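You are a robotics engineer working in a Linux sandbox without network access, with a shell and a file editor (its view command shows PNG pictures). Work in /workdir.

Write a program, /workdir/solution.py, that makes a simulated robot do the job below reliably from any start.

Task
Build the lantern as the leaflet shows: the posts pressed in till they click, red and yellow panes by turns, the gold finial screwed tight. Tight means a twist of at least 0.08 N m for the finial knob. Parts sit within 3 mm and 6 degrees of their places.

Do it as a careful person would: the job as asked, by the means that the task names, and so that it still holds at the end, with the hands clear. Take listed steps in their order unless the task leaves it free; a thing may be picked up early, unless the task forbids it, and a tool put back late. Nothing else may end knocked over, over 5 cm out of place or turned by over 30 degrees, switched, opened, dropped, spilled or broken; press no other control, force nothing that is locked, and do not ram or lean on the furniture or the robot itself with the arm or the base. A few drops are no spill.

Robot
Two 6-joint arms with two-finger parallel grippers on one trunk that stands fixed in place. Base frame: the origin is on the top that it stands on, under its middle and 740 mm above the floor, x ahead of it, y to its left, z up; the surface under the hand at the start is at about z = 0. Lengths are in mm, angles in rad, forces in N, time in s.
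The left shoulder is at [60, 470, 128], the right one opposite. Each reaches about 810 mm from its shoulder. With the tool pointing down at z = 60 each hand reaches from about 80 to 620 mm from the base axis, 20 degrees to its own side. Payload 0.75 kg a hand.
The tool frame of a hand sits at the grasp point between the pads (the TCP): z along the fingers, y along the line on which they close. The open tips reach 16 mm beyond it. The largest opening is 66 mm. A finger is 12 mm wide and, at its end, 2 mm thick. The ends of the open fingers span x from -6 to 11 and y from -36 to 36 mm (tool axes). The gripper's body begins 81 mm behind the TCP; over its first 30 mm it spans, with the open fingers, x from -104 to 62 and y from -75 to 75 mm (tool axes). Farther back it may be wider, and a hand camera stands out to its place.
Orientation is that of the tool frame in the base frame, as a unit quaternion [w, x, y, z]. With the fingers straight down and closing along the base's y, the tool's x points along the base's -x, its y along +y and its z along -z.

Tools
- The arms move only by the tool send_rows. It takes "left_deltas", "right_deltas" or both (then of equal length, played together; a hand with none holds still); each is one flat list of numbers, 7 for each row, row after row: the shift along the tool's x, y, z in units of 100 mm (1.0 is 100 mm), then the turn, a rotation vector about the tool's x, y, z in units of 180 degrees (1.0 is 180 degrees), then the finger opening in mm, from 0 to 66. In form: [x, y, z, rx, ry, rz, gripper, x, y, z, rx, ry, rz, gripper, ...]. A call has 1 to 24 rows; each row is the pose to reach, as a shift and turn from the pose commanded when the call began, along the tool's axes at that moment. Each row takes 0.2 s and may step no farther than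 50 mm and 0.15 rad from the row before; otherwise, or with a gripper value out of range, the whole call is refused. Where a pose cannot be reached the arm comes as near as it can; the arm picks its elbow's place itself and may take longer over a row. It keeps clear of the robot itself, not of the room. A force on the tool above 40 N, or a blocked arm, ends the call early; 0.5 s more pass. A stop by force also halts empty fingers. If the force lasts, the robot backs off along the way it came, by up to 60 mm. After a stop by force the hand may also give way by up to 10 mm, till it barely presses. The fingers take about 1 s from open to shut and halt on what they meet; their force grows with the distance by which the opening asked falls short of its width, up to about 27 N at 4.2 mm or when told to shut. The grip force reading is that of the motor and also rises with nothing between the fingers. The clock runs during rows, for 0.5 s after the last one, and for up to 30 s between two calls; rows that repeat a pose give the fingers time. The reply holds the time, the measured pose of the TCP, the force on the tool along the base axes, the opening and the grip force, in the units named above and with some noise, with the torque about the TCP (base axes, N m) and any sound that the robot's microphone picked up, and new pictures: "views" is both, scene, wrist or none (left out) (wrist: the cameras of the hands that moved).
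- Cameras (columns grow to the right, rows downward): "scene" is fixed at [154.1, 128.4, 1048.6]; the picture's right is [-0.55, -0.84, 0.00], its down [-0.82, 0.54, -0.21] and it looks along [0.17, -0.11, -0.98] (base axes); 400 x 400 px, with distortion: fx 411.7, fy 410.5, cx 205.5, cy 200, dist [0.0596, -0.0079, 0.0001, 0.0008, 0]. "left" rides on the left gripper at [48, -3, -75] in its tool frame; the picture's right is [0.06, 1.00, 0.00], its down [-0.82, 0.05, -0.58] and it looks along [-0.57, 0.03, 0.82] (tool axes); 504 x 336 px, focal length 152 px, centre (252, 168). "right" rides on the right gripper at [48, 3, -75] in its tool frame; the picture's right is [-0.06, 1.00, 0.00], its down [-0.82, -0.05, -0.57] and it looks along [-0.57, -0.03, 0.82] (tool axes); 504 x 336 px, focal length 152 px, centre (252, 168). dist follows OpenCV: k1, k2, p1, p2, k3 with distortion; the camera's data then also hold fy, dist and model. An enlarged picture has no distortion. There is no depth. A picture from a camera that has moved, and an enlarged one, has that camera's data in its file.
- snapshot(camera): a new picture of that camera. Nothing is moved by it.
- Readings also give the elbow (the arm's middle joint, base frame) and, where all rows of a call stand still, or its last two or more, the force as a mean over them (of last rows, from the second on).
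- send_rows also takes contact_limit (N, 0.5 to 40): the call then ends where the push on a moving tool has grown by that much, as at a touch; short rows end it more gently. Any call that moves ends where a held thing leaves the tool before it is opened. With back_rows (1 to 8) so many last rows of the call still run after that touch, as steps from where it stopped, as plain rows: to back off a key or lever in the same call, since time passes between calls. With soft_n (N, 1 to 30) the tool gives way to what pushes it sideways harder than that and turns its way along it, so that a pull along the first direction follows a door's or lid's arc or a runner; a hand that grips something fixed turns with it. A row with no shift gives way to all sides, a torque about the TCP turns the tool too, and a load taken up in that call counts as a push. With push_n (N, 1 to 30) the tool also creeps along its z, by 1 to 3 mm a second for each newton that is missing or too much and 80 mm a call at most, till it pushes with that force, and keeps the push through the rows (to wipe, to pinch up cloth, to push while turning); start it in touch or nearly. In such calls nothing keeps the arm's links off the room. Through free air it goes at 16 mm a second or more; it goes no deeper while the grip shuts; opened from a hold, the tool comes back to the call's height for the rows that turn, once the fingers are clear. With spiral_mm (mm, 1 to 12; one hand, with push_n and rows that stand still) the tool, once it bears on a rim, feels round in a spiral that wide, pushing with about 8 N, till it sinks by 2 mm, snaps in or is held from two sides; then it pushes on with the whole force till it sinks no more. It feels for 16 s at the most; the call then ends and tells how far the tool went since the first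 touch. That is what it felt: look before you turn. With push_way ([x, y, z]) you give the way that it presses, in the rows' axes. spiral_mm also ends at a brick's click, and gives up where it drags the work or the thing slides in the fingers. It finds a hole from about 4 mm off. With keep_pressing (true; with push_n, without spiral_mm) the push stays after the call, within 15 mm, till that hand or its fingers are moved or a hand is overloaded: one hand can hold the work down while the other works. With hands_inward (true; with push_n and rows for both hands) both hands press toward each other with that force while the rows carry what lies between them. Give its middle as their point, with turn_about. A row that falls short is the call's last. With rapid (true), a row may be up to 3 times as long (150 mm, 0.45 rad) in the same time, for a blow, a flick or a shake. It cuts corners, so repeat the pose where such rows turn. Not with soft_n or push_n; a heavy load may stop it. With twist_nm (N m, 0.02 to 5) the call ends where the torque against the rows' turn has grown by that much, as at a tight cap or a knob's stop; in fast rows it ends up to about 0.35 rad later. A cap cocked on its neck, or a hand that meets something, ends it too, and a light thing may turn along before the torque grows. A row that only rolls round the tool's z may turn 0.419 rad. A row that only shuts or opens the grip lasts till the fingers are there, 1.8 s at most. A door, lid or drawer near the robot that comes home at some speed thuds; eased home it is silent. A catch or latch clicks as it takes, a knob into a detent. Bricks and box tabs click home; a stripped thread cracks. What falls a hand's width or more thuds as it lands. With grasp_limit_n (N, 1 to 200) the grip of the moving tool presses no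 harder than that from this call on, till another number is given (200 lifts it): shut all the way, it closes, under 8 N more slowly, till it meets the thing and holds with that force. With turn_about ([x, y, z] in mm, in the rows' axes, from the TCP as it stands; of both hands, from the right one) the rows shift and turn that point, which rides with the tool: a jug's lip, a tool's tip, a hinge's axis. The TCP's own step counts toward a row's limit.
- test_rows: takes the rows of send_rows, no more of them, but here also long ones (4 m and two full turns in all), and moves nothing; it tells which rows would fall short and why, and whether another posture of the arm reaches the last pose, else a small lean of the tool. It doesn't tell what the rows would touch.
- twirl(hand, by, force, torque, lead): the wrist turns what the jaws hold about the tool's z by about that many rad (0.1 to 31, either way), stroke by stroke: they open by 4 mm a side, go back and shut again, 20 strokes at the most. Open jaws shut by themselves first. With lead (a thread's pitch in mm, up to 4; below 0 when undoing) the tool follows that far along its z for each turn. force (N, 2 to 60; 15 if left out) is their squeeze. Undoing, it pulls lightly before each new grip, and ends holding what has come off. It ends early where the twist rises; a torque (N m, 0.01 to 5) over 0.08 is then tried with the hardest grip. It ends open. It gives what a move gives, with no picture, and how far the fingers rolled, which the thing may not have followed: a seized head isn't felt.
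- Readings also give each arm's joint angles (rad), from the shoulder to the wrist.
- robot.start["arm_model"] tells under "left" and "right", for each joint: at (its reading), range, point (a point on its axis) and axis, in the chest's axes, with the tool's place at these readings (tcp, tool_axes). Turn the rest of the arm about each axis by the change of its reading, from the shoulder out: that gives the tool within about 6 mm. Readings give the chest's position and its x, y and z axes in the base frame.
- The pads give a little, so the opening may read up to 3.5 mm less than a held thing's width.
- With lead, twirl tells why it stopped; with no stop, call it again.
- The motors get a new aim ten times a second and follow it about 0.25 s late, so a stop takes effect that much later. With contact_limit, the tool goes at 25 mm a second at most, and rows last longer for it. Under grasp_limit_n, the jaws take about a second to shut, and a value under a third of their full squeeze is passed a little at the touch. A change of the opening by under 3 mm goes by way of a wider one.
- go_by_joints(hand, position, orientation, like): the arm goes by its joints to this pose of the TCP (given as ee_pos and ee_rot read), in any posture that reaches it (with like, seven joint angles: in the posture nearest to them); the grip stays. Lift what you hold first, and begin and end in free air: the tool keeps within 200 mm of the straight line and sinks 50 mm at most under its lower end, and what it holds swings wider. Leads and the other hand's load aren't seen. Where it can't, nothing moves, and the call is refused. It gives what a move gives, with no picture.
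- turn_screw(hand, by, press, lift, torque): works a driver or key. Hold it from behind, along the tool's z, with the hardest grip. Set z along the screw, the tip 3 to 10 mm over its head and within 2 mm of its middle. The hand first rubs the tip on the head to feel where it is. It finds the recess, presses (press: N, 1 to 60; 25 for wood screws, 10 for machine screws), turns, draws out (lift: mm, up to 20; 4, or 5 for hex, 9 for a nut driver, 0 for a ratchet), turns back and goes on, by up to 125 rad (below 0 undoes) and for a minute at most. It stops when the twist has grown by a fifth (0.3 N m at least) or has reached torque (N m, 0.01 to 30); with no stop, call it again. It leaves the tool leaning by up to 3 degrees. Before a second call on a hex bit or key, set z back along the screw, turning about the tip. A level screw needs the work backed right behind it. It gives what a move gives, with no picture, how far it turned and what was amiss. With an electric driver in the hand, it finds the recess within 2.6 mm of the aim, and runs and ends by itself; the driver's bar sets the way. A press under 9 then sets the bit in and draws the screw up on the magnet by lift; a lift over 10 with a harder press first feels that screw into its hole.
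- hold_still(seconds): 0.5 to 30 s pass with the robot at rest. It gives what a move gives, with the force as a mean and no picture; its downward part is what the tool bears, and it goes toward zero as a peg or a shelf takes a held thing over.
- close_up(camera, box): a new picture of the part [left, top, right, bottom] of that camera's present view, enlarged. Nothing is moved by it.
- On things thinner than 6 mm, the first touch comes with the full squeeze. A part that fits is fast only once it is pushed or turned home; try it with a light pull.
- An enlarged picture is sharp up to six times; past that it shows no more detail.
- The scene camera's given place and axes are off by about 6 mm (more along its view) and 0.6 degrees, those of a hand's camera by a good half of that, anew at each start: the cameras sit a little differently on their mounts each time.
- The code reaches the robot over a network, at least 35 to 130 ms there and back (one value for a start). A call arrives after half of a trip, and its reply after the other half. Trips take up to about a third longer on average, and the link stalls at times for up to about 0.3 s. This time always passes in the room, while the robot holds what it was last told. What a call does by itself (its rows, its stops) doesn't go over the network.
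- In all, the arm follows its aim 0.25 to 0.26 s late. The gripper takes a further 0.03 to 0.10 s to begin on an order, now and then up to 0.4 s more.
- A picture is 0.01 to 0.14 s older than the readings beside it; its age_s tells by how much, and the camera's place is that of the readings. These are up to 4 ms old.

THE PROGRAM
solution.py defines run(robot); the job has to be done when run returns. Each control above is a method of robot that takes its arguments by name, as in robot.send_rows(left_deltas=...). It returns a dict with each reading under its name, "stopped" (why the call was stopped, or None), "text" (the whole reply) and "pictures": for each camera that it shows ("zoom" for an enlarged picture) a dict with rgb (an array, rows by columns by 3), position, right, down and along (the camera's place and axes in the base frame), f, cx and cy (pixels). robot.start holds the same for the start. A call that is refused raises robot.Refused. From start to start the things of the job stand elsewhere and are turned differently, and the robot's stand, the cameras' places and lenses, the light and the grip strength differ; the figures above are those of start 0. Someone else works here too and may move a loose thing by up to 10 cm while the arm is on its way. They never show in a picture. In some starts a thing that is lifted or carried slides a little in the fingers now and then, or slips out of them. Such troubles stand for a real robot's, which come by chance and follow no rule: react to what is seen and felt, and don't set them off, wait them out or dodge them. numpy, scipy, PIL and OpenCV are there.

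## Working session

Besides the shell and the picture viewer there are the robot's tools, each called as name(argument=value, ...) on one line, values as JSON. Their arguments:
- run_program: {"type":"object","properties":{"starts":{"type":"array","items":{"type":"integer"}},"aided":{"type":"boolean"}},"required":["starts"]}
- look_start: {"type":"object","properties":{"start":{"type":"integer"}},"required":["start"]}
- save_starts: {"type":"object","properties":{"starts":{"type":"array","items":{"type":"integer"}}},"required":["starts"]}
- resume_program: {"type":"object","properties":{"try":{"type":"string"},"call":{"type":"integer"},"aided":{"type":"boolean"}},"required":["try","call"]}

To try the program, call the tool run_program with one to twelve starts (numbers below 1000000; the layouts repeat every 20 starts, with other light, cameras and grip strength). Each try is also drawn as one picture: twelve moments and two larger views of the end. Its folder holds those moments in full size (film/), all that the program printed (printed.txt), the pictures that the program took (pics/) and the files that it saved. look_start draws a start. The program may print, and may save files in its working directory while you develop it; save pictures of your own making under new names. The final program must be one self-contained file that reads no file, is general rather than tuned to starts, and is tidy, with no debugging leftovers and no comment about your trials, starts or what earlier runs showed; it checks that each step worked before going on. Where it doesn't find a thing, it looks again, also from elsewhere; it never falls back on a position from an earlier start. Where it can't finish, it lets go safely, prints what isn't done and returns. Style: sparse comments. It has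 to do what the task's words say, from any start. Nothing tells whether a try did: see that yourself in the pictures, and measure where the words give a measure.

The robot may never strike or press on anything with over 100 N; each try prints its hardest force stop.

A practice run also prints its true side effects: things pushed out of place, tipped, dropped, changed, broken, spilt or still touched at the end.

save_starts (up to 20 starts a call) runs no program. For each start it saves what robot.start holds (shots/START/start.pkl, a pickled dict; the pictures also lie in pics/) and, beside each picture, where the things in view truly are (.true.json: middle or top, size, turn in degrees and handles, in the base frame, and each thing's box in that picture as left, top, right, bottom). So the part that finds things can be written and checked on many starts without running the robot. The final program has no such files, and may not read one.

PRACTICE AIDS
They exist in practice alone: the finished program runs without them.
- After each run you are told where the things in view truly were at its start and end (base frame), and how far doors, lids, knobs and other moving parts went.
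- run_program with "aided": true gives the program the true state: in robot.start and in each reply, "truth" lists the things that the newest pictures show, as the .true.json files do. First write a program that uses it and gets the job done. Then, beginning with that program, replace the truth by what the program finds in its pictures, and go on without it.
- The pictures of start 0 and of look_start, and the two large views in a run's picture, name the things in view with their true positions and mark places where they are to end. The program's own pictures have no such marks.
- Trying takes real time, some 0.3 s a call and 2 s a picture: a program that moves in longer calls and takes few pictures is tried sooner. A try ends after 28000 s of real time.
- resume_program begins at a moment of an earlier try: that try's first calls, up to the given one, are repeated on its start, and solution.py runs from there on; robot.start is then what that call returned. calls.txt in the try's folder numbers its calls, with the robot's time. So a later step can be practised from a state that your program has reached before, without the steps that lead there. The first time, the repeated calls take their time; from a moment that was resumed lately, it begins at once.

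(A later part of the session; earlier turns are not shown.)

run_program(starts=[20,21,22,23,24,25,26,27,28,29,30,31])

```text
start 20: the program ran to its end; ended at 1209 s after 765 calls; force stops 0; side effects: none; picture: runs/029_start20/film.png
truly, at the start (base frame, mm): electric candle middle [451.0, -21.0, 36.0], turned -78.0 degrees; red pane middle [397.0, -265.0, 71.0], turned -86.0 degrees; yellow pane middle [398.0, -345.0, 71.0], turned -86.0 degrees; red pane middle [438.0, -263.0, 71.0], turned -86.0 degrees; yellow pane middle [443.0, -342.0, 71.0], turned -86.0 degrees; red pane middle [483.0, -260.0, 71.0], turned -86.0 degrees; yellow pane middle [488.0, -340.0, 71.0], turned -86.0 degrees; lantern frame middle [191.0, 188.0, 7.0], turned -35.0 degrees; lantern roof middle [186.0, -296.0, 35.0], turned 13.0 degrees; lantern post middle [404.0, 239.0, 79.0], turned 110.0 degrees; lantern post middle [422.0, 190.0, 79.0], turned 110.0 degrees; lantern post middle [440.0, 141.0, 79.0], turned 110.0 degrees; lantern post middle [453.0, 257.0, 79.0], turned 110.0 degrees; lantern post middle [471.0, 208.0, 79.0], turned 110.0 degrees; lantern post middle [489.0, 159.0, 79.0], turned 110.0 degrees; finial knob middle [326.0, -220.0, 22.0], turned 84.0 degrees
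truly, at the end (base frame, mm): electric candle middle [287.0, -70.0, 54.0], turned -65.0 degrees; yellow pane middle [256.0, -121.0, 84.0], turned -31.0 degrees; red pane middle [315.0, -122.0, 84.0], turned -151.0 degrees; lantern frame middle [286.0, -70.0, 159.0], turned -32.0 degrees; lantern roof middle [286.0, -70.0, 192.0], turned 27.0 degrees; lantern post middle [285.0, -138.0, 92.0], turned 73.0 degrees; lantern post middle [345.0, -105.0, 92.0], turned 89.0 degrees; lantern post middle [227.0, -103.0, 92.0], turned 59.0 degrees; lantern post middle [288.0, -2.0, 92.0], turned 88.0 degrees; finial knob middle [286.0, -70.0, 239.0], turned 95.0 degrees; front stop middle [264.0, 400.0, 30.0], turned -90.0 degrees; front stop middle [264.0, 468.0, 30.0], turned -90.0 degrees; small yellow cup middle [350.0, 372.0, 30.0], turned -65.0 degrees; small red cup middle [350.0, 460.0, 30.0], turned -90.0 degrees; yellow price ticket middle [216.0, 400.0, 23.0], turned -90.0 degrees; red price ticket middle [216.0, 468.0, 23.0], turned -90.0 degrees
done
time 1209.2 placed 16

start 21: the program ran to its end; ended at 1295 s after 813 calls; force stops 0; side effects: none; picture: runs/029_start21/film.png
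truly, at the start (base frame, mm): electric candle middle [489.0, 118.0, 36.0], turned -14.0 degrees; red pane middle [376.0, -261.0, 71.0], turned -73.0 degrees; yellow pane middle [396.0, -339.0, 71.0], turned -73.0 degrees; red pane middle [416.0, -249.0, 71.0], turned -73.0 degrees; yellow pane middle [439.0, -325.0, 71.0], turned -73.0 degrees; red pane middle [459.0, -236.0, 71.0], turned -73.0 degrees; yellow pane middle [482.0, -312.0, 71.0], turned -73.0 degrees; lantern frame middle [157.0, 164.0, 7.0], turned 99.0 degrees; lantern roof middle [188.0, -290.0, 35.0], turned -18.0 degrees; lantern post middle [363.0, 243.0, 79.0], turned 96.0 degrees; lantern post middle [369.0, 192.0, 79.0], turned 96.0 degrees; lantern post middle [374.0, 140.0, 79.0], turned 96.0 degrees; lantern post middle [414.0, 249.0, 79.0], turned 96.0 degrees; lantern post middle [420.0, 197.0, 79.0], turned 96.0 degrees; lantern post middle [426.0, 146.0, 79.0], turned 96.0 degrees; finial knob middle [288.0, 124.0, 22.0], turned -159.0 degrees
truly, at the end (base frame, mm): yellow pane middle [256.0, -121.0, 84.0], turned -30.0 degrees; red pane middle [315.0, -121.0, 84.0], turned -150.0 degrees; lantern frame middle [285.0, -70.0, 159.0], turned 89.0 degrees; lantern roof middle [285.0, -70.0, 192.0], turned 28.0 degrees; lantern post middle [285.0, -138.0, 92.0], turned 60.0 degrees; lantern post middle [344.0, -104.0, 92.0], turned 75.0 degrees; lantern post middle [226.0, -36.0, 92.0], turned 74.0 degrees; lantern post middle [226.0, -104.0, 92.0], turned 60.0 degrees; lantern post middle [344.0, -36.0, 92.0], turned 65.0 degrees; finial knob middle [285.0, -70.0, 239.0], turned -157.0 degrees; front stop middle [264.0, 400.0, 30.0], turned -90.0 degrees; front stop middle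 [264.0, 468.0, 30.0], turned -90.0 degrees; small yellow cup middle [350.0, 372.0, 30.0], turned -65.0 degrees; small red cup middle [350.0, 460.0, 30.0], turned -90.0 degrees; yellow price ticket middle [216.0, 400.0, 23.0], turned -90.0 degrees; red price ticket middle [216.0, 468.0, 23.0], turned -90.0 degrees
done
time 1295.3 placed 16

start 22: the program ran to its end; ended at 1191 s after 693 calls; force stops 0; side effects: none; picture: runs/029_start22/film.png
truly, at the start (base frame, mm): electric candle middle [432.0, -78.0, 36.0], turned -50.0 degrees; red pane middle [405.0, -268.0, 71.0], turned -72.0 degrees; yellow pane middle [426.0, -345.0, 71.0], turned -72.0 degrees; red pane middle [444.0, -255.0, 71.0], turned -72.0 degrees; yellow pane middle [469.0, -331.0, 71.0], turned -72.0 degrees; red pane middle [487.0, -241.0, 71.0], turned -72.0 degrees; yellow pane middle [512.0, -317.0, 71.0], turned -72.0 degrees; lantern frame middle [143.0, 247.0, 7.0], turned 169.0 degrees; lantern roof middle [230.0, -251.0, 35.0], turned 111.0 degrees; lantern post middle [397.0, 263.0, 79.0], turned 68.0 degrees; lantern post middle [378.0, 215.0, 79.0], turned 68.0 degrees; lantern post middle [359.0, 166.0, 79.0], turned 68.0 degrees; lantern post middle [445.0, 244.0, 79.0], turned 68.0 degrees; lantern post middle [426.0, 196.0, 79.0], turned 68.0 degrees; lantern post middle [407.0, 147.0, 79.0], turned 68.0 degrees; finial knob middle [410.0, 64.0, 22.0], turned -83.0 degrees
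truly, at the end (base frame, mm): electric candle middle [286.0, -19.0, 54.0], turned -36.0 degrees; red pane middle [315.0, -71.0, 84.0], turned -150.0 degrees; yellow pane middle [256.0, -71.0, 84.0], turned -30.0 degrees; lantern frame middle [286.0, -21.0, 159.0], turned 90.0 degrees; lantern roof middle [286.0, -21.0, 192.0], turned 148.0 degrees; lantern post middle [344.0, -54.0, 92.0], turned 44.0 degrees; lantern post middle [285.0, -88.0, 92.0], turned 45.0 degrees; lantern post middle [226.0, -54.0, 92.0], turned 30.0 degrees; lantern post middle [345.0, 14.0, 92.0], turned 30.0 degrees; lantern post middle [227.0, 14.0, 92.0], turned 23.0 degrees; finial knob middle [286.0, -21.0, 239.0], turned -62.0 degrees; front stop middle [264.0, 450.0, 30.0], turned -90.0 degrees; yellow price ticket middle [216.0, 450.0, 23.0], turned -90.0 degrees; small yellow cup middle [350.0, 422.0, 30.0], turned -65.0 degrees; front stop middle [264.0, 518.0, 30.0], turned -90.0 degrees; small red cup middle [350.0, 510.0, 30.0], turned -90.0 degrees
done
time 1191.1 placed 16

start 23: the program ran to its end; ended at 1367 s after 881 calls; force stops 0; side effects: none; picture: runs/029_start23/film.png
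truly, at the start (base frame, mm): electric candle middle [483.0, 278.0, 36.0], turned -163.0 degrees; red pane middle [322.0, -210.0, 71.0], turned -81.0 degrees; yellow pane middle [331.0, -289.0, 71.0], turned -81.0 degrees; red pane middle [363.0, -203.0, 71.0], turned -81.0 degrees; yellow pane middle [375.0, -282.0, 71.0], turned -81.0 degrees; red pane middle [407.0, -196.0, 71.0], turned -81.0 degrees; yellow pane middle [420.0, -275.0, 71.0], turned -81.0 degrees; lantern frame middle [207.0, 237.0, 7.0], turned -84.0 degrees; lantern roof middle [60.0, -227.0, 35.0], turned 1.0 degrees; lantern post middle [341.0, 268.0, 79.0], turned 101.0 degrees; lantern post middle [351.0, 217.0, 79.0], turned 101.0 degrees; lantern post middle [360.0, 166.0, 79.0], turned 101.0 degrees; lantern post middle [402.0, 227.0, 79.0], turned 101.0 degrees; lantern post middle [412.0, 176.0, 79.0], turned 101.0 degrees; finial knob middle [243.0, -182.0, 22.0], turned -169.0 degrees; lantern base middle [285.0, -20.0, 15.0], turned -90.0 degrees
truly, at the end (base frame, mm): yellow pane middle [256.0, 31.0, 84.0], turned -150.0 degrees; yellow pane middle [256.0, -71.0, 84.0], turned -30.0 degrees; red pane middle [315.0, -71.0, 84.0], turned -150.0 degrees; lantern frame middle [285.0, -21.0, 159.0], turned -90.0 degrees; lantern roof middle [285.0, -21.0, 192.0], turned 29.0 degrees; lantern post middle [285.0, -88.0, 92.0], turned 60.0 degrees; lantern post middle [226.0, -54.0, 92.0], turned 60.0 degrees; lantern post middle [227.0, 14.0, 92.0], turned 74.0 degrees; lantern post middle [344.0, -54.0, 92.0], turned 75.0 degrees; lantern post middle [286.0, 48.0, 92.0], turned 75.0 degrees; finial knob middle [285.0, -21.0, 239.0], turned -162.0 degrees; front stop middle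 [264.0, 450.0, 30.0], turned -90.0 degrees; small yellow cup middle [350.0, 422.0, 30.0], turned -65.0 degrees; yellow price ticket middle [216.0, 450.0, 23.0], turned -90.0 degrees; front stop middle [264.0, 518.0, 30.0], turned -90.0 degrees; small red cup middle [350.0, 510.0, 30.0], turned -90.0 degrees
Trouble the finial is not to be seen
Trouble the finial is not to be seen
time 1366.6 placed 15

start 24: the program ran to its end; ended at 1245 s after 763 calls; force stops 0; side effects: none; picture: runs/029_start24/film.png
truly, at the start (base frame, mm): electric candle middle [607.0, 242.0, 36.0], turned -68.0 degrees; red pane middle [403.0, -292.0, 71.0], turned -99.0 degrees; yellow pane middle [387.0, -370.0, 71.0], turned -99.0 degrees; red pane middle [445.0, -299.0, 71.0], turned -99.0 degrees; yellow pane middle [432.0, -378.0, 71.0], turned -99.0 degrees; red pane middle [489.0, -306.0, 71.0], turned -99.0 degrees; yellow pane middle [476.0, -385.0, 71.0], turned -99.0 degrees; lantern frame middle [184.0, 174.0, 7.0], turned -162.0 degrees; lantern roof middle [137.0, -305.0, 35.0], turned 161.0 degrees; lantern post middle [385.0, 274.0, 79.0], turned 77.0 degrees; lantern post middle [373.0, 223.0, 79.0], turned 77.0 degrees; lantern post middle [361.0, 172.0, 79.0], turned 77.0 degrees; lantern post middle [436.0, 262.0, 79.0], turned 77.0 degrees; lantern post middle [424.0, 211.0, 79.0], turned 77.0 degrees; lantern post middle [412.0, 160.0, 79.0], turned 77.0 degrees; finial knob middle [452.0, 95.0, 22.0], turned 101.0 degrees
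truly, at the end (base frame, mm): electric candle middle [285.0, -71.0, 54.0], turned -113.0 degrees; yellow pane middle [256.0, -19.0, 84.0], turned -150.0 degrees; red pane middle [226.0, -70.0, 84.0], turned -90.0 degrees; yellow pane middle [255.0, -121.0, 84.0], turned 150.0 degrees; red pane middle [315.0, -121.0, 84.0], turned -150.0 degrees; lantern frame middle [285.0, -70.0, 159.0], turned -151.0 degrees; lantern roof middle [285.0, -70.0, 192.0], turned 148.0 degrees; lantern post middle [344.0, -36.0, 92.0], turned 45.0 degrees; lantern post middle [285.0, -138.0, 92.0], turned 30.0 degrees; lantern post middle [344.0, -104.0, 92.0], turned 62.0 degrees; lantern post middle [226.0, -104.0, 92.0], turned 15.0 degrees; lantern post middle [226.0, -36.0, 92.0], turned 46.0 degrees; lantern post middle [285.0, -2.0, 92.0], turned 61.0 degrees; finial knob middle [285.0, -70.0, 239.0], turned 86.0 degrees; front stop middle [264.0, 400.0, 30.0], turned -90.0 degrees; front stop middle [264.0, 468.0, 30.0], turned -90.0 degrees
done
time 1245.3 placed 16

start 25: the program ran to its end; ended at 1234 s after 761 calls; force stops 0; side effects: none; picture: runs/029_start25/film.png
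truly, at the start (base frame, mm): electric candle middle [414.0, -71.0, 36.0], turned 130.0 degrees; red pane middle [371.0, -285.0, 71.0], turned -87.0 degrees; yellow pane middle [372.0, -365.0, 71.0], turned -87.0 degrees; red pane middle [412.0, -282.0, 71.0], turned -87.0 degrees; yellow pane middle [417.0, -362.0, 71.0], turned -87.0 degrees; red pane middle [457.0, -280.0, 71.0], turned -87.0 degrees; yellow pane middle [462.0, -359.0, 71.0], turned -87.0 degrees; lantern frame middle [183.0, 154.0, 7.0], turned -69.0 degrees; lantern roof middle [182.0, -282.0, 35.0], turned 82.0 degrees; lantern post middle [475.0, 182.0, 79.0], turned 87.0 degrees; lantern post middle [472.0, 130.0, 79.0], turned 87.0 degrees; lantern post middle [469.0, 78.0, 79.0], turned 87.0 degrees; lantern post middle [527.0, 178.0, 79.0], turned 87.0 degrees; lantern post middle [524.0, 127.0, 79.0], turned 87.0 degrees; lantern post middle [521.0, 75.0, 79.0], turned 87.0 degrees; finial knob middle [523.0, -292.0, 22.0], turned 38.0 degrees
truly, at the end (base frame, mm): electric candle middle [285.0, -69.0, 54.0], turned 161.0 degrees; yellow pane middle [256.0, -19.0, 84.0], turned -150.0 degrees; red pane middle [227.0, -70.0, 84.0], turned -90.0 degrees; yellow pane middle [256.0, -121.0, 84.0], turned 150.0 degrees; red pane middle [315.0, -121.0, 84.0], turned -150.0 degrees; lantern frame middle [285.0, -71.0, 159.0], turned -90.0 degrees; lantern roof middle [285.0, -71.0, 192.0], turned 29.0 degrees; lantern post middle [285.0, -138.0, 92.0], turned 45.0 degrees; lantern post middle [226.0, -104.0, 92.0], turned 46.0 degrees; lantern post middle [344.0, -36.0, 92.0], turned 75.0 degrees; lantern post middle [344.0, -104.0, 92.0], turned 60.0 degrees; lantern post middle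 [226.0, -36.0, 92.0], turned 46.0 degrees; lantern post middle [285.0, -2.0, 92.0], turned 60.0 degrees; finial knob middle [285.0, -71.0, 239.0], turned 86.0 degrees; front stop middle [264.0, 400.0, 30.0], turned -90.0 degrees; front stop middle [264.0, 468.0, 30.0], turned -90.0 degrees
done
time 1233.8 placed 16

start 26: the program ran to its end; ended at 886 s after 571 calls; force stops 0; side effects: none; picture: runs/029_start26/film.png
truly, at the start (base frame, mm): electric candle middle [356.0, -208.0, 36.0], turned 52.0 degrees; red pane middle [373.0, -326.0, 71.0], turned -88.0 degrees; yellow pane middle [373.0, -406.0, 71.0], turned -88.0 degrees; red pane middle [415.0, -324.0, 71.0], turned -88.0 degrees; yellow pane middle [418.0, -404.0, 71.0], turned -88.0 degrees; red pane middle [460.0, -323.0, 71.0], turned -88.0 degrees; yellow pane middle [463.0, -403.0, 71.0], turned -88.0 degrees; lantern frame middle [157.0, 181.0, 7.0], turned -1.0 degrees; lantern roof middle [64.0, -194.0, 35.0], turned 17.0 degrees; lantern post middle [394.0, 217.0, 79.0], turned 88.0 degrees; lantern post middle [393.0, 165.0, 79.0], turned 88.0 degrees; lantern post middle [391.0, 113.0, 79.0], turned 88.0 degrees; lantern post middle [446.0, 216.0, 79.0], turned 88.0 degrees; lantern post middle [445.0, 164.0, 79.0], turned 88.0 degrees; lantern post middle [443.0, 112.0, 79.0], turned 88.0 degrees; finial knob middle [547.0, 193.0, 22.0], turned -162.0 degrees
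truly, at the end (base frame, mm): electric candle middle [285.0, -69.0, 54.0], turned 67.0 degrees; red pane middle [373.0, -326.0, 71.0], turned -88.0 degrees; yellow pane middle [373.0, -406.0, 71.0], turned -88.0 degrees; red pane middle [415.0, -324.0, 71.0], turned -88.0 degrees; yellow pane middle [418.0, -404.0, 71.0], turned -88.0 degrees; red pane middle [460.0, -323.0, 71.0], turned -88.0 degrees; yellow pane middle [463.0, -403.0, 71.0], turned -88.0 degrees; lantern frame middle [157.0, 181.0, 7.0], turned -1.0 degrees; lantern roof middle [64.0, -194.0, 35.0], turned 17.0 degrees; lantern post middle [285.0, -138.0, 92.0], turned 45.0 degrees; lantern post middle [226.0, -104.0, 92.0], turned 60.0 degrees; lantern post middle [344.0, -36.0, 92.0], turned 75.0 degrees; lantern post middle [344.0, -104.0, 92.0], turned 61.0 degrees; lantern post middle [550.0, 163.0, 8.0], turned -137.0 degrees; lantern post middle [443.0, 112.0, 79.0], turned 88.0 degrees; finial knob middle [547.0, 193.0, 22.0], turned -162.0 degrees
Trouble cannot get hold of the post
Trouble cannot get hold of the post
time 885.7 placed 5

start 27: the program ran to its end; ended at 1234 s after 757 calls; force stops 0; side effects: none; picture: runs/029_start27/film.png
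truly, at the start (base frame, mm): electric candle middle [521.0, -91.0, 36.0], turned -180.0 degrees; red pane middle [438.0, -228.0, 71.0], turned -102.0 degrees; yellow pane middle [418.0, -305.0, 71.0], turned -102.0 degrees; red pane middle [479.0, -237.0, 71.0], turned -102.0 degrees; yellow pane middle [462.0, -315.0, 71.0], turned -102.0 degrees; red pane middle [523.0, -246.0, 71.0], turned -102.0 degrees; yellow pane middle [506.0, -324.0, 71.0], turned -102.0 degrees; lantern frame middle [135.0, 219.0, 7.0], turned 2.0 degrees; lantern roof middle [102.0, -282.0, 35.0], turned 100.0 degrees; lantern post middle [394.0, 264.0, 79.0], turned 94.0 degrees; lantern post middle [398.0, 212.0, 79.0], turned 94.0 degrees; lantern post middle [401.0, 160.0, 79.0], turned 94.0 degrees; lantern post middle [446.0, 267.0, 79.0], turned 94.0 degrees; lantern post middle [449.0, 215.0, 79.0], turned 94.0 degrees; lantern post middle [453.0, 163.0, 79.0], turned 94.0 degrees; finial knob middle [545.0, 230.0, 22.0], turned -5.0 degrees
truly, at the end (base frame, mm): electric candle middle [286.0, -19.0, 54.0], turned -151.0 degrees; red pane middle [315.0, 31.0, 84.0], turned -30.0 degrees; red pane middle [226.0, -20.0, 84.0], turned -90.0 degrees; yellow pane middle [256.0, -71.0, 84.0], turned -30.0 degrees; red pane middle [314.0, -71.0, 84.0], turned -150.0 degrees; lantern frame middle [285.0, -20.0, 159.0], turned 29.0 degrees; lantern roof middle [285.0, -20.0, 192.0], turned -32.0 degrees; lantern post middle [285.0, -88.0, 92.0], turned 46.0 degrees; lantern post middle [226.0, -54.0, 92.0], turned 60.0 degrees; lantern post middle [344.0, 14.0, 92.0], turned 75.0 degrees; lantern post middle [344.0, -54.0, 92.0], turned 60.0 degrees; lantern post middle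 [227.0, 14.0, 92.0], turned 45.0 degrees; lantern post middle [286.0, 48.0, 92.0], turned 75.0 degrees; finial knob middle [285.0, -20.0, 239.0], turned -35.0 degrees; front stop middle [264.0, 450.0, 30.0], turned -90.0 degrees; small yellow cup middle [350.0, 422.0, 30.0], turned -65.0 degrees
done
time 1234.2 placed 16

start 28: the program ran to its end; ended at 1327 s after 812 calls; force stops 0; side effects: none; picture: runs/029_start28/film.png
truly, at the start (base frame, mm): electric candle middle [503.0, 333.0, 36.0], turned 8.0 degrees; red pane middle [398.0, -258.0, 71.0], turned -64.0 degrees; yellow pane middle [429.0, -331.0, 71.0], turned -64.0 degrees; red pane middle [435.0, -240.0, 71.0], turned -64.0 degrees; yellow pane middle [470.0, -312.0, 71.0], turned -64.0 degrees; red pane middle [476.0, -220.0, 71.0], turned -64.0 degrees; yellow pane middle [510.0, -292.0, 71.0], turned -64.0 degrees; lantern frame middle [229.0, 231.0, 7.0], turned 88.0 degrees; lantern roof middle [69.0, -204.0, 35.0], turned -153.0 degrees; lantern post middle [385.0, 228.0, 79.0], turned 92.0 degrees; lantern post middle [387.0, 176.0, 79.0], turned 92.0 degrees; lantern post middle [388.0, 124.0, 79.0], turned 92.0 degrees; lantern post middle [437.0, 230.0, 79.0], turned 92.0 degrees; lantern post middle [439.0, 178.0, 79.0], turned 92.0 degrees; lantern post middle [440.0, 126.0, 79.0], turned 92.0 degrees; finial knob middle [514.0, 49.0, 22.0], turned -9.0 degrees
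truly, at the end (base frame, mm): electric candle middle [285.0, -21.0, 54.0], turned -52.0 degrees; yellow pane middle [256.0, -71.0, 84.0], turned 150.0 degrees; red pane middle [315.0, -71.0, 84.0], turned -150.0 degrees; lantern frame middle [285.0, -20.0, 159.0], turned 89.0 degrees; lantern roof middle [285.0, -20.0, 192.0], turned -152.0 degrees; lantern post middle [285.0, -88.0, 92.0], turned 60.0 degrees; lantern post middle [344.0, -54.0, 92.0], turned 75.0 degrees; lantern post middle [226.0, -54.0, 92.0], turned 60.0 degrees; lantern post middle [344.0, 14.0, 92.0], turned 60.0 degrees; lantern post middle [226.0, 14.0, 92.0], turned 60.0 degrees; finial knob middle [285.0, -20.0, 239.0], turned -42.0 degrees; front stop middle [264.0, 450.0, 30.0], turned -90.0 degrees; small yellow cup middle [350.0, 422.0, 30.0], turned -65.0 degrees; yellow price ticket middle [216.0, 450.0, 23.0], turned -90.0 degrees; front stop middle [264.0, 518.0, 30.0], turned -90.0 degrees; small red cup middle [350.0, 510.0, 30.0], turned -90.0 degrees
done
time 1327.2 placed 16

start 29: the program ran to its end; ended at 1295 s after 791 calls; force stops 0; side effects: none; picture: runs/029_start29/film.png
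truly, at the start (base frame, mm): electric candle middle [430.0, -119.0, 36.0], turned 116.0 degrees; red pane middle [361.0, -295.0, 71.0], turned -117.0 degrees; yellow pane middle [322.0, -365.0, 71.0], turned -117.0 degrees; red pane middle [398.0, -314.0, 71.0], turned -117.0 degrees; yellow pane middle [362.0, -386.0, 71.0], turned -117.0 degrees; red pane middle [438.0, -334.0, 71.0], turned -117.0 degrees; yellow pane middle [402.0, -406.0, 71.0], turned -117.0 degrees; lantern frame middle [183.0, 207.0, 7.0], turned 66.0 degrees; lantern roof middle [156.0, -287.0, 35.0], turned -30.0 degrees; lantern post middle [377.0, 244.0, 79.0], turned 94.0 degrees; lantern post middle [380.0, 192.0, 79.0], turned 94.0 degrees; lantern post middle [383.0, 140.0, 79.0], turned 94.0 degrees; lantern post middle [429.0, 248.0, 79.0], turned 94.0 degrees; lantern post middle [432.0, 196.0, 79.0], turned 94.0 degrees; lantern post middle [435.0, 144.0, 79.0], turned 94.0 degrees; finial knob middle [631.0, -292.0, 22.0], turned -163.0 degrees
truly, at the end (base frame, mm): electric candle middle [285.0, -70.0, 54.0], turned 130.0 degrees; yellow pane middle [254.0, -120.0, 84.0], turned -31.0 degrees; red pane middle [313.0, -121.0, 84.0], turned -151.0 degrees; lantern frame middle [284.0, -70.0, 159.0], turned 89.0 degrees; lantern roof middle [284.0, -71.0, 192.0], turned 28.0 degrees; lantern post middle [283.0, -138.0, 92.0], turned 50.0 degrees; lantern post middle [343.0, -105.0, 92.0], turned 62.0 degrees; lantern post middle [225.0, -103.0, 92.0], turned 58.0 degrees; lantern post middle [344.0, -37.0, 92.0], turned 59.0 degrees; lantern post middle [226.0, -35.0, 92.0], turned 59.0 degrees; finial knob middle [284.0, -71.0, 239.0], turned -115.0 degrees; front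 stop middle [264.0, 400.0, 30.0], turned -90.0 degrees; front stop middle [264.0, 468.0, 30.0], turned -90.0 degrees; small yellow cup middle [350.0, 372.0, 30.0], turned -65.0 degrees; small red cup middle [350.0, 460.0, 30.0], turned -90.0 degrees; yellow price ticket middle [216.0, 400.0, 23.0], turned -90.0 degrees
done
time 1295.0 placed 16

start 30: the program ran to its end; ended at 1160 s after 689 calls; force stops 0; side effects: none; picture: runs/029_start30/film.png
truly, at the start (base frame, mm): electric candle middle [551.0, 237.0, 36.0], turned -129.0 degrees; red pane middle [418.0, -300.0, 71.0], turned -91.0 degrees; yellow pane middle [413.0, -380.0, 71.0], turned -91.0 degrees; red pane middle [459.0, -301.0, 71.0], turned -91.0 degrees; yellow pane middle [458.0, -381.0, 71.0], turned -91.0 degrees; red pane middle [504.0, -302.0, 71.0], turned -91.0 degrees; yellow pane middle [503.0, -382.0, 71.0], turned -91.0 degrees; lantern frame middle [150.0, 222.0, 7.0], turned 59.0 degrees; lantern roof middle [85.0, -195.0, 35.0], turned 107.0 degrees; lantern post middle [404.0, 273.0, 79.0], turned 79.0 degrees; lantern post middle [394.0, 222.0, 79.0], turned 79.0 degrees; lantern post middle [385.0, 171.0, 79.0], turned 79.0 degrees; lantern post middle [455.0, 264.0, 79.0], turned 79.0 degrees; lantern post middle [445.0, 212.0, 79.0], turned 79.0 degrees; lantern post middle [436.0, 161.0, 79.0], turned 79.0 degrees; finial knob middle [402.0, -149.0, 22.0], turned -36.0 degrees
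truly, at the end (base frame, mm): electric candle middle [286.0, -70.0, 54.0], turned -160.0 degrees; red pane middle [315.0, -19.0, 84.0], turned -30.0 degrees; yellow pane middle [256.0, -19.0, 84.0], turned -150.0 degrees; red pane middle [227.0, -70.0, 84.0], turned -90.0 degrees; yellow pane middle [256.0, -121.0, 84.0], turned 150.0 degrees; red pane middle [315.0, -121.0, 84.0], turned -150.0 degrees; lantern frame middle [285.0, -71.0, 159.0], turned 90.0 degrees; lantern roof middle [285.0, -71.0, 192.0], turned 29.0 degrees; lantern post middle [285.0, -138.0, 92.0], turned 29.0 degrees; lantern post middle [344.0, -104.0, 92.0], turned 60.0 degrees; lantern post middle [226.0, -104.0, 92.0], turned 45.0 degrees; lantern post middle [344.0, -36.0, 92.0], turned 45.0 degrees; lantern post middle [226.0, -36.0, 92.0], turned 47.0 degrees; lantern post middle [285.0, -2.0, 92.0], turned 60.0 degrees; finial knob middle [285.0, -71.0, 239.0], turned -61.0 degrees; front stop middle [264.0, 400.0, 30.0], turned -90.0 degrees
done
time 1160.2 placed 16

start 31: the program ran to its end; ended at 1313 s after 825 calls; force stops 0; side effects: none; picture: runs/029_start31/film.png
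truly, at the start (base frame, mm): electric candle middle [442.0, -44.0, 36.0], turned -16.0 degrees; red pane middle [442.0, -206.0, 71.0], turned -118.0 degrees; yellow pane middle [401.0, -275.0, 71.0], turned -118.0 degrees; red pane middle [478.0, -226.0, 71.0], turned -118.0 degrees; yellow pane middle [440.0, -296.0, 71.0], turned -118.0 degrees; red pane middle [518.0, -247.0, 71.0], turned -118.0 degrees; yellow pane middle [480.0, -318.0, 71.0], turned -118.0 degrees; lantern frame middle [73.0, 175.0, 7.0], turned 173.0 degrees; lantern roof middle [116.0, -232.0, 35.0], turned -180.0 degrees; lantern post middle [435.0, 313.0, 79.0], turned 62.0 degrees; lantern post middle [411.0, 267.0, 79.0], turned 62.0 degrees; lantern post middle [387.0, 221.0, 79.0], turned 62.0 degrees; lantern post middle [481.0, 289.0, 79.0], turned 62.0 degrees; lantern post middle [457.0, 243.0, 79.0], turned 62.0 degrees; lantern post middle [433.0, 197.0, 79.0], turned 62.0 degrees; finial knob middle [446.0, 11.0, 22.0], turned 7.0 degrees
truly, at the end (base frame, mm): electric candle middle [285.0, -20.0, 54.0], turned -1.0 degrees; red pane middle [315.0, 30.0, 84.0], turned -30.0 degrees; yellow pane middle [256.0, 31.0, 84.0], turned -150.0 degrees; red pane middle [226.0, -20.0, 84.0], turned -90.0 degrees; yellow pane middle [256.0, -71.0, 84.0], turned -30.0 degrees; red pane middle [315.0, -71.0, 84.0], turned -150.0 degrees; lantern frame middle [285.0, -21.0, 159.0], turned -150.0 degrees; lantern roof middle [285.0, -21.0, 192.0], turned -151.0 degrees; lantern post middle [344.0, -55.0, 92.0], turned 30.0 degrees; lantern post middle [285.0, -88.0, 92.0], turned 14.0 degrees; lantern post middle [227.0, 14.0, 92.0], turned 29.0 degrees; lantern post middle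 [345.0, 13.0, 92.0], turned 30.0 degrees; lantern post middle [226.0, -54.0, 92.0], turned 15.0 degrees; lantern post middle [286.0, 48.0, 92.0], turned 44.0 degrees; finial knob middle [285.0, -21.0, 239.0], turned 43.0 degrees; front stop middle [264.0, 450.0, 30.0], turned -90.0 degrees
done
time 1312.8 placed 16
```

```bash
cd /workdir/runs; grep -c . 029_start*/trace.txt; grep -H -E "TROUBLE|RISEN" 029_start*/trace.txt | cut -c1-200; echo; awk '/=== install finial/{f=1} f' 029_start23/trace.txt | cut -c1-190 | head -150
```

```text
029_start20/trace.txt:438
029_start21/trace.txt:494
029_start22/trace.txt:416
029_start23/trace.txt:482
029_start24/trace.txt:457
029_start25/trace.txt:454
029_start26/trace.txt:249
029_start27/trace.txt:446
029_start28/trace.txt:470
029_start29/trace.txt:463
029_start30/trace.txt:416
029_start31/trace.txt:450
029_start23/trace.txt:[825 1276s] TROUBLE the finial is not to be seen ['put_finial', 'install', 'install', 'fetch', 'search_for']
029_start23/trace.txt:[879 1360s] TROUBLE the finial is not to be seen ['put_finial', 'install', 'install', 'fetch', 'search_for']
029_start26/trace.txt:[283 462s] TROUBLE the post does not go into its place ['build', 'put_posts', 'install', 'install', 'fit_in']
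029_start26/trace.txt:[477 754s] TROUBLE cannot get hold of the post ['build', 'put_posts', 'install', 'install', 'fetch']
029_start26/trace.txt:[569 881s] TROUBLE cannot get hold of the post ['build', 'put_posts', 'install', 'install', 'fetch']
029_start29/trace.txt:[334 534s] TROUBLE the pane does not go into its place ['put_panes', 'pass_on', 'install', 'install', 'fit_in']

[660 984s] === install finial 15
[663 988s]   fit sight roof slack 5 moved [0.42 1.26 0.8 ] [ 0.14  0.01 -0.08] share 0.88 good 188 at [285.93 -17.9  157.8 ]
[666 994s]   fit sight finial slack 6 moved [-0.86  0.7   0.14] [-0.07 -0.03  0.  ] share 0.75 good 59 at [ 243.64 -179.8     0.14]
[668 996s]   fit sight finial slack 2.5 moved [0.1  0.07 0.08] [-0.03 -0.03  0.  ] share 0.78 good 63 at [ 243.74 -179.73    0.22]
[673 1005s] take finial yellow right True gap 25.5 lean 21 hold dev [-1.18  0.   -0.55  0.   -0.06  0.  ]
[676 1009s]   fit sight_load finial slack 3 moved [0.13 1.14 1.77] [ 2.8  -0.56  0.  ] share 0.81 good 47 at [135.24 -93.28  90.78]
[676 1009s] sight_load [ 1.13  0.05  1.78 -0.11 -2.85 -0.  ]
[679 1015s]   fit sight roof slack 2 moved [-0.32 -0.03  0.95] [0.29 0.25 0.01] share 0.74 good 114 at [285.6  -17.93 157.95]
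[680 1015s]   fit slide finial slack 2 moved [-0.    0.01 -0.  ] [ 0. -0.  0.] share 0.68 good 40 at [286.63 -18.58 246.42]
[680 1015s]   fit slide finial slack 2 moved [ 0.01  0.02 -0.03] [ 0. -0.  0.] share 0.68 good 40 at [286.64 -18.57 246.39]
[680 1015s] sight_slide [0. 0. 0. 0. 0. 0.]
[680 1015s] line_up [285.86 -18.23 217.95] q [ 1.11  0.33  0.99 -0.04  1.53  0.03] gap 25.5
[685 1022s]   peck -0.73 off [1.77 1.12]
[688 1027s]   peck 3.0 off [-0.1   0.37]
[689 1029s]   press 0.5 short [0.2  0.78 6.8 ]  F [1.2, 2.4, 14.9] gap 25.5
[692 1033s] LET GO right [285.86 -18.23 217.95]
[696 1043s]   roll -2.57 False -0.07 q6 -2.594 gap 44.4 z [286.02 -17.07 247.35]
[701 1055s]   roll 4.8 False -0.01 q6 2.203 gap 26.1 z [284.86 -19.02 250.02]
[703 1058s]   roll 0.03 False -0.0 q6 2.234 gap 25.5 z [284.79 -18.94 249.84]
[704 1059s]   roll 0.03 False -0.01 q6 2.264 gap 25.5 z [284.87 -18.95 249.84]
[706 1064s]   roll -4.86 False -0.051 q6 -2.588 gap 42.3 z [286.14 -17.57 244.48]
[713 1078s]   roll 4.8 False 0.041 q6 2.201 gap 26.4 z [284.91 -18.35 254.22]
[715 1080s]   roll 0.03 False -0.009 q6 2.232 gap 25.5 z [284.95 -18.26 253.72]
[716 1081s]   roll 0.03 False 0.01 q6 2.262 gap 25.5 z [284.85 -17.82 251.63]
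[718 1086s]   roll -4.87 False -0.038 q6 -2.59 gap 41.5 z [285.53 -17.18 252.43]
[723 1096s]   roll 4.8 False -0.0 q6 2.204 gap 26.1 z [285.   -18.81 247.87]
[725 1098s]   roll 0.03 False -0.0 q6 2.234 gap 25.5 z [285.46 -18.55 249.32]
[726 1100s]   roll 0.03 False 0.031 q6 2.267 gap 25.5 z [285.2  -18.44 249.14]
[728 1105s]   roll -4.87 False -0.02 q6 -2.594 gap 42.6 z [285.12 -17.63 246.81]
[732 1114s]   roll 4.8 False 0.03 q6 2.203 gap 26.1 z [284.06 -19.04 251.35]
[734 1117s]   roll 0.03 False -0.0 q6 2.234 gap 25.5 z [284.16 -18.9  251.02]
[735 1118s]   roll 0.03 False -0.0 q6 2.264 gap 25.5 z [284.16 -18.89 250.93]
[737 1123s]   roll -4.86 False -0.04 q6 -2.59 gap 42.3 z [285.12 -18.99 251.05]
[741 1134s]   roll 4.8 False 0.1 q6 2.206 gap 26.1 z [284.27 -18.3  251.81]
[743 1136s]   roll 0.03 False 0.04 q6 2.238 gap 25.5 z [284.01 -18.23 250.9 ]
[744 1137s]   roll 0.03 False -0.01 q6 2.265 gap 25.5 z [284.06 -18.21 250.77]
[746 1142s]   roll -4.87 False 0.009 q6 -2.588 gap 42.3 z [284.96 -17.38 247.63]
[750 1152s]   roll 4.8 False 0.0 q6 2.208 gap 26.1 z [285.01 -18.4  249.29]
[752 1154s]   roll 0.03 False 0.02 q6 2.239 gap 25.2 z [285.02 -18.27 249.2 ]
[753 1156s]   roll 0.03 False 0.01 q6 2.267 gap 25.2 z [284.98 -18.19 249.29]
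[755 1160s]   roll -4.87 False -0.049 q6 -2.59 gap 42.3 z [284.9  -18.18 252.51]
[759 1171s]   roll 4.8 False 0.01 q6 2.206 gap 26.1 z [285.07 -18.42 250.51]
[761 1174s]   roll 0.03 False 0.009 q6 2.236 gap 25.5 z [285.17 -18.42 250.34]
[762 1175s]   roll 0.03 False 0.09 q6 2.264 gap 25.5 z [285.07 -18.4  250.42]
[764 1180s]   roll -4.86 False -0.03 q6 -2.588 gap 42.3 z [286.4  -17.75 247.82]
[768 1190s]   roll 4.8 False 0.03 q6 2.206 gap 22.3 z [279.42 -12.75 250.  ]
[771 1195s]   roll -2.24 False -0.049 q6 -0.017 gap 41.8 z [285.67 -18.93 253.32]
[773 1199s] checkpoint 15
[773 1199s] === install finial 15
[776 1202s]   fit sight roof slack 5 moved [-0.92 -0.86  0.19] [ 0.22  0.1  -1.08] share 0.75 good 164 at [284.69 -18.79 157.19]
[779 1206s]   fit sight roof slack 6 moved [ 0.28 -0.39 -0.24] [ 0.11 -0.01  0.01] share 0.70 good 129 at [284.96 -19.17 156.76]
[780 1206s]   fit sight finial slack 6 moved [1.7  2.66 0.01] [-0.  0. -0.] share 0.19 good 15 at [286.67 -16.52 223.01]
[780 1206s] take finial yellow right False gap 47.8 lean 21 hold dev 
[791 1222s] find finial 0.37 [287.46 -14.17] 0
[825 1276s] find finial 0.4 [164.5 325.5] 0
[825 1276s] TROUBLE the finial is not to be seen ['put_finial', 'install', 'install', 'fetch', 'search_for']
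[825 1276s] checkpoint fail0
[827 1282s] checkpoint 15
[827 1282s] === install finial 15
[830 1287s]   fit sight roof slack 5 moved [-0.53  0.08  0.8 ] [0.18 0.14 0.03] share 0.82 good 154 at [284.44 -19.1  157.8 ]
[833 1291s]   fit sight roof slack 6 moved [ 0.59 -0.01 -0.6 ] [ 0.01  0.01 -0.01] share 0.78 good 109 at [285.03 -19.1  156.4 ]
[834 1291s]   fit sight finial slack 6 moved [1.75 2.67 0.03] [-0.01 -0.01  0.  ] share 0.23 good 18 at [286.77 -16.43 223.03]
[834 1291s] take finial yellow right False gap 47.8 lean 21 hold dev 
[845 1306s] find finial 0.37 [287.53 -13.1 ] 0
[879 1360s] find finial 0.37 [287.5 -14. ] 0
[879 1360s] TROUBLE the finial is not to be seen ['put_finial', 'install', 'install', 'fetch', 'search_for']
[879 1360s] checkpoint fail1
[881 1367s] real time 1818 cpu 94
```

```bash
cd /workdir/runs; awk '/=== install post 5/{f=1} f' 029_start26/trace.txt | cut -c1-190 | head -50
```

```text
[220 356s] === install post 5
[223 361s]   fit sight post holder slack 6 moved [-0.21  0.36 -0.42] [-0.02 -0.02 -0.04] share 1.00 good 98 at [427.   160.23  -0.42]
[224 361s]   fit sight post slack 6 moved [-0.05 -0.1   1.09] [-0.21 -0.15  0.  ] share 0.94 good 105 at [452.92 159.05   7.09]
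[226 364s]   fit sight post holder slack 2.5 moved [-0.35 -0.32 -0.29] [-0.06  0.01  0.02] share 1.00 good 99 at [426.65 159.91  -0.29]
[227 364s]   fit sight post slack 2.5 moved [-0.18  0.18  0.32] [-0.07  0.04 -0.  ] share 0.93 good 104 at [452.4  158.91   7.41]
[233 373s]   fit sight post holder slack 3 moved [ 0.23  0.14 -0.51] [-0.05  0.01  0.  ] share 0.98 good 106 at [426.87 160.05  -0.51]
[233 373s] take post brown left True gap 13.8 lean 12 hold dev [ 1.19  0.    0.19  0.   -0.55  0.  ]
[234 373s]   fit sight_load post slack 3 moved [-3.58  1.89 -6.79] [ 0.89  1.61 -0.01] share 0.59 good 52 at [449.2  160.06  32.25]
[234 373s]   fit sight_load post slack 3 moved [  3.95  -2.06 -13.51] [-1.23 -2.42  0.01] share 0.67 good 59 at [456.73 156.11  25.53]
[234 373s] sight_load [  4.37   0.41 -13.53   0.25  -2.7   -0.  ]
[237 382s]   fit sight_lantern slack 2.5 moved [ 0.09 -0.42 -0.22] [-0.04  0.03 -0.21] share 0.86 good 180 at [292.01 -74.16  29.78]
[238 382s]   fit slide post slack 2 moved [-0.05  0.05 -0.  ] [-0.01 -0.02  0.  ] share 0.42 good 37 at [232.32 -40.85  49.83]
[238 382s]   fit slide post slack 2 moved [ -0.06   0.01 -16.82] [-0.01 -0.01  0.  ] share 0.53 good 52 at [232.3  -40.9   33.01]
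[238 382s] sight_slide [ -0.     0.03 -16.82  -0.    -0.     0.  ]
[238 382s] line_up [233.42 -39.65  18.78] q [ 1.24  0.53  0.96  0.07  1.48 -0.06] gap 13.8
[241 387s]   peck 6.21 off [-0.03  1.52]
[242 390s]   press 1 short [ 1.68 -4.37 -1.32]  F [4.9, -13.3, 10.6] gap 13.8
[243 392s]   press 4 short [ 1.31 -2.89 -1.31]  F [4.4, -13.0, 13.0] gap 13.8
[244 394s]   press 9 short [-0.67  1.89 -3.58]  F [3.4, -9.3, 14.9] gap 13.8
[245 396s]   press 15 short [ -1.91   8.72 -11.2 ]  F [-1.3, 1.8, 10.6] gap 13.8
[250 405s]   fit sight_load post slack 3 moved [-0.15 -6.05 -5.02] [-2.53  0.01  0.03] share 0.39 good 41 at [132.5   31.68  84.55]
[250 405s]   fit sight_load post slack 3 moved [  0.49 -10.02   7.35] [-4.75 -0.25  0.04] share 0.48 good 47 at [133.14  27.72  96.92]
[250 405s] sight_load [10.02 -0.45  7.34 -0.18 -4.75  0.02]
[253 410s]   fit sight_lantern slack 2.5 moved [ 0.22 -0.09  0.05] [-0.06  0.03  0.03] share 0.89 good 186 at [292.23 -74.25  30.05]
[254 410s]   fit slide post slack 2 moved [-0.05  0.03 -0.  ] [-0.01 -0.01  0.  ] share 0.44 good 43 at [233.45 -41.17  56.94]
[254 410s]   fit slide post slack 2 moved [  0.02  -0.08 -15.23] [-0.01 -0.   -0.  ] share 0.49 good 52 at [233.52 -41.28  41.72]
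[254 410s] sight_slide [0. 0. 0. 0. 0. 0.]
[254 410s] line_up [233.62 -39.77  19.04] q [ 1.24  0.63  0.73  0.06  1.68 -0.06] gap 13.8
[259 418s]   peck 3.67 off [-0.29  0.71]
[260 420s]   press 1 short [ 0.59  0.28 -3.36]  F [2.2, -4.6, 4.7] gap 13.8
[261 423s]   press 4 short [ 0.02  0.8  -3.47]  F [-3.9, 8.8, 1.1] gap 13.8
[262 425s]   press 9 short [ 0.76 -0.34 -3.79]  F [3.2, -7.3, 13.3] gap 13.8
[263 427s]   press 15 short [-0.3   2.92 -8.45]  F [2.0, -3.3, 13.7] gap 13.8
[268 436s]   fit sight_load post slack 3 moved [ 0.33 -4.36  0.64] [-2.08 -0.16  0.01] share 0.44 good 43 at [132.96  34.65  92.06]
[268 436s]   fit sight_load post slack 3 moved [ 0.34 -3.97  2.19] [-1.97 -0.19  0.01] share 0.45 good 43 at [132.97  35.05  93.61]
[268 436s] sight_load [ 3.98 -0.05  2.18  0.01 -1.98  0.  ]
[271 442s]   fit sight_lantern slack 2.5 moved [ 0.22  0.37 -0.07] [ 0.04 -0.    0.07] share 0.93 good 179 at [292.45 -73.88  29.93]
[272 442s]   fit slide post slack 2 moved [-0.02 -0.02  0.  ] [ 0.02 -0.01  0.  ] share 0.40 good 38 at [235.26 -40.15  53.9 ]
[272 442s]   fit slide post slack 2 moved [ -0.02  -0.06 -14.57] [-0.   -0.01  0.  ] share 0.42 good 44 at [235.26 -40.19  39.32]
[272 442s] sight_slide [0. 0. 0. 0. 0. 0.]
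[272 442s] line_up [233.8  -39.46  18.95] q [1.24 0.68 0.66 0.05 1.74 0.2 ] gap 13.8
[277 449s]   peck 6.28 off [-1.57  0.78]
[278 452s]   press 1 short [-0.73 -0.36 -6.61]  F [6.0, -18.6, 8.0] gap 13.8
[279 454s]   press 4 short [-0.52  0.39 -6.85]  F [-1.6, 2.5, 1.6] gap 13.8
[280 456s]   press 9 short [-0.23  0.7  -7.21]  F [4.3, -12.7, 14.6] gap 13.8
[281 459s]   press 15 short [-0.81  3.67 -9.91]  F [2.4, -6.5, 15.0] gap 13.8
[283 462s] TROUBLE the post does not go into its place ['build', 'put_posts', 'install', 'install', 'fit_in']
[287 466s]   fit sight_load post slack 3 moved [-2.94  5.24 -1.82] [1.98 0.99 0.01] share 0.54 good 52 at [231.19 -35.28  68.47]
[287 466s]   fit sight_load post slack 3 moved [-2.84  5.25 -2.22] [2.06 0.95 0.01] share 0.53 good 51 at [231.29 -35.26  68.06]
[287 466s] sight_load [-5.96  0.13 -2.26  0.19  2.26  0.01]
```

```bash
cd /workdir/dev; cat v1.py; python3 v1.py 029_start26 224 260; awk '/^\[287 /{f=1} f' ../runs/029_start26/trace.txt | cut -c1-190 | head -40
```

```text
from dbg import *
import sys
run=sys.argv[1]; a,b=int(sys.argv[2]),int(sys.argv[3]); key=sys.argv[4] if len(sys.argv)>4 else ''
ims=[]; seen=None
for n in notes(run):
    if n[1]=='fit' and a<=n[0]<=b and key in n[2] and n[0]!=seen:
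        seen=n[0]; ims.append(overlay(n[3],n[4],f'{n[0]} {n[2]} {n[7]:.2f} {n[8]}'))
    if n[0]>b: break
mont(ims[:12],3)
[287 466s]   fit sight_load post slack 3 moved [-2.94  5.24 -1.82] [1.98 0.99 0.01] share 0.54 good 52 at [231.19 -35.28  68.47]
[287 466s]   fit sight_load post slack 3 moved [-2.84  5.25 -2.22] [2.06 0.95 0.01] share 0.53 good 51 at [231.29 -35.26  68.06]
[287 466s] sight_load [-5.96  0.13 -2.26  0.19  2.26  0.01]
[290 473s]   fit sight post holder slack 2 moved [-0.06  0.27 -0.45] [-0.08  0.04 -0.01] share 1.00 good 124 at [426.59 160.18  -0.45]
[291 473s]   fit slide post slack 2 moved [ 0.01 -0.02  0.  ] [0.01 0.01 0.  ] share 0.34 good 32 at [454.44 157.64  37.42]
[291 473s]   fit slide post slack 2 moved [  0.03  -0.05 -15.08] [ 0.01 -0.    0.  ] share 0.39 good 43 at [454.46 157.61  22.34]
[291 473s] sight_slide [0. 0. 0. 0. 0. 0.]
[291 473s] line_up [452.57 159.11   5.54] q [0.66 0.43 1.13 0.05 1.48 0.1 ] gap 13.8
[296 481s]   peck 7.64 off [-0.94  0.78]
[297 484s]   press 1 short [ 0.02 -0.26 -3.96]  F [4.8, -3.7, 3.2] gap 13.8
[300 487s]   fit sight post holder slack 3 moved [ 0.29 -0.43 -0.47] [-0.12 -0.    0.02] share 1.00 good 123 at [426.87 159.75  -0.47]
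[303 492s]   fit sight_load post slack 3 moved [ 4.37 -1.1  -1.07] [-0.58 -2.07  0.01] share 0.40 good 39 at [476.46 283.54  89.34]
[303 492s]   fit sight_load post slack 3 moved [ 8.15 -4.   -4.62] [-2.11 -3.8  -0.02] share 0.42 good 42 at [480.24 280.64  85.79]
[303 492s] sight_load [ 8.97 -1.23 -4.67 -0.81 -4.27 -0.02]
[306 498s]   fit sight post holder slack 2 moved [ 0.06 -0.35 -0.45] [-0.08  0.02  0.01] share 1.00 good 124 at [426.65 159.84  -0.45]
[307 498s]   fit slide post slack 2 moved [ 0.03  0.04 -0.  ] [-0.02  0.01 -0.  ] share 0.39 good 39 at [453.01 158.64  36.9 ]
[307 498s]   fit slide post slack 2 moved [  0.03   0.03 -16.13] [-0.03  0.01 -0.  ] share 0.42 good 47 at [453.   158.63  20.77]
[307 498s] sight_slide [0. 0. 0. 0. 0. 0.]
[307 498s] line_up [452.63 158.77   5.54] q [ 0.66  0.5   1.01  0.04  1.62 -0.15] gap 13.8
[312 506s]   peck 5.17 off [-3.1   3.11]
[313 509s]   press 1 short [ 0.    0.21 -2.88]  F [5.7, -3.3, 3.3] gap 13.8
[316 513s] LET GO left [452.63 158.77   5.54]
[319 517s]   fit sight_lantern slack 5 moved [-0.5  -0.19 -0.02] [-0.08 -0.01 -0.04] share 0.87 good 291 at [291.95 -74.07  29.98]
[322 522s]   fit sight post holder slack 6 moved [-0.12  0.27 -0.58] [-0.04  0.03 -0.04] share 1.00 good 100 at [426.53 160.11  -0.58]
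[323 522s]   fit sight post slack 6 moved [ 1.77 -2.07  0.07] [0.03 0.03 0.  ] share 0.13 good 15 at [454.27 156.95   6.07]
[323 522s] take post brown left False gap 29.6 lean 12 hold dev 
[334 538s] find post 0.29 [449.   107.02] 0
[366 588s] find post 0.31 [452.  159.5] 0
[371 600s]   fit sight post holder slack 6 moved [ 0.47 -0.18 -0.63] [-0.03  0.03  0.02] share 1.00 good 100 at [426.49 160.41  -0.63]
[372 600s]   fit sight post slack 6 moved [-4.18  2.77 -0.09] [-0.06 -0.01 -0.  ] share 0.08 good 9 at [448.28 162.1    5.91]
[372 600s] take post brown left False gap 29.6 lean 12 hold dev 
[383 616s] find post 0.3 [449.47 106.83] 0
[386 620s]   fit sight post holder slack 6 moved [ 1.53  0.39 -0.24] [-0.02  0.02  0.03] share 0.49 good 47 at [425.02 108.29  -0.24]
[387 620s]   fit sight post holder slack 9 moved [ 1.6   0.34 -0.34] [-0.01  0.02  0.  ] share 0.49 good 47 at [425.08 108.25  -0.34]
[387 620s] take post brown left False gap 29.6 lean 12 hold dev 
[398 636s] find post 0.31 [449.97 163.83] 0
[401 640s]   fit sight post holder slack 6 moved [ 2.78 -4.73 -0.46] [-0.06  0.03 -0.03] share 1.00 good 106 at [426.77 160.18  -0.46]
[402 640s]   fit sight post slack 6 moved [ 6.39 -2.85  0.1 ] [-0.01  0.   -0.  ] share 0.09 good 10 at [459.14 156.24   6.1 ]
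[402 640s] take post brown left False gap 29.6 lean 12 hold dev 
[413 656s] find post 0.3 [450.75 159.59] 0
```

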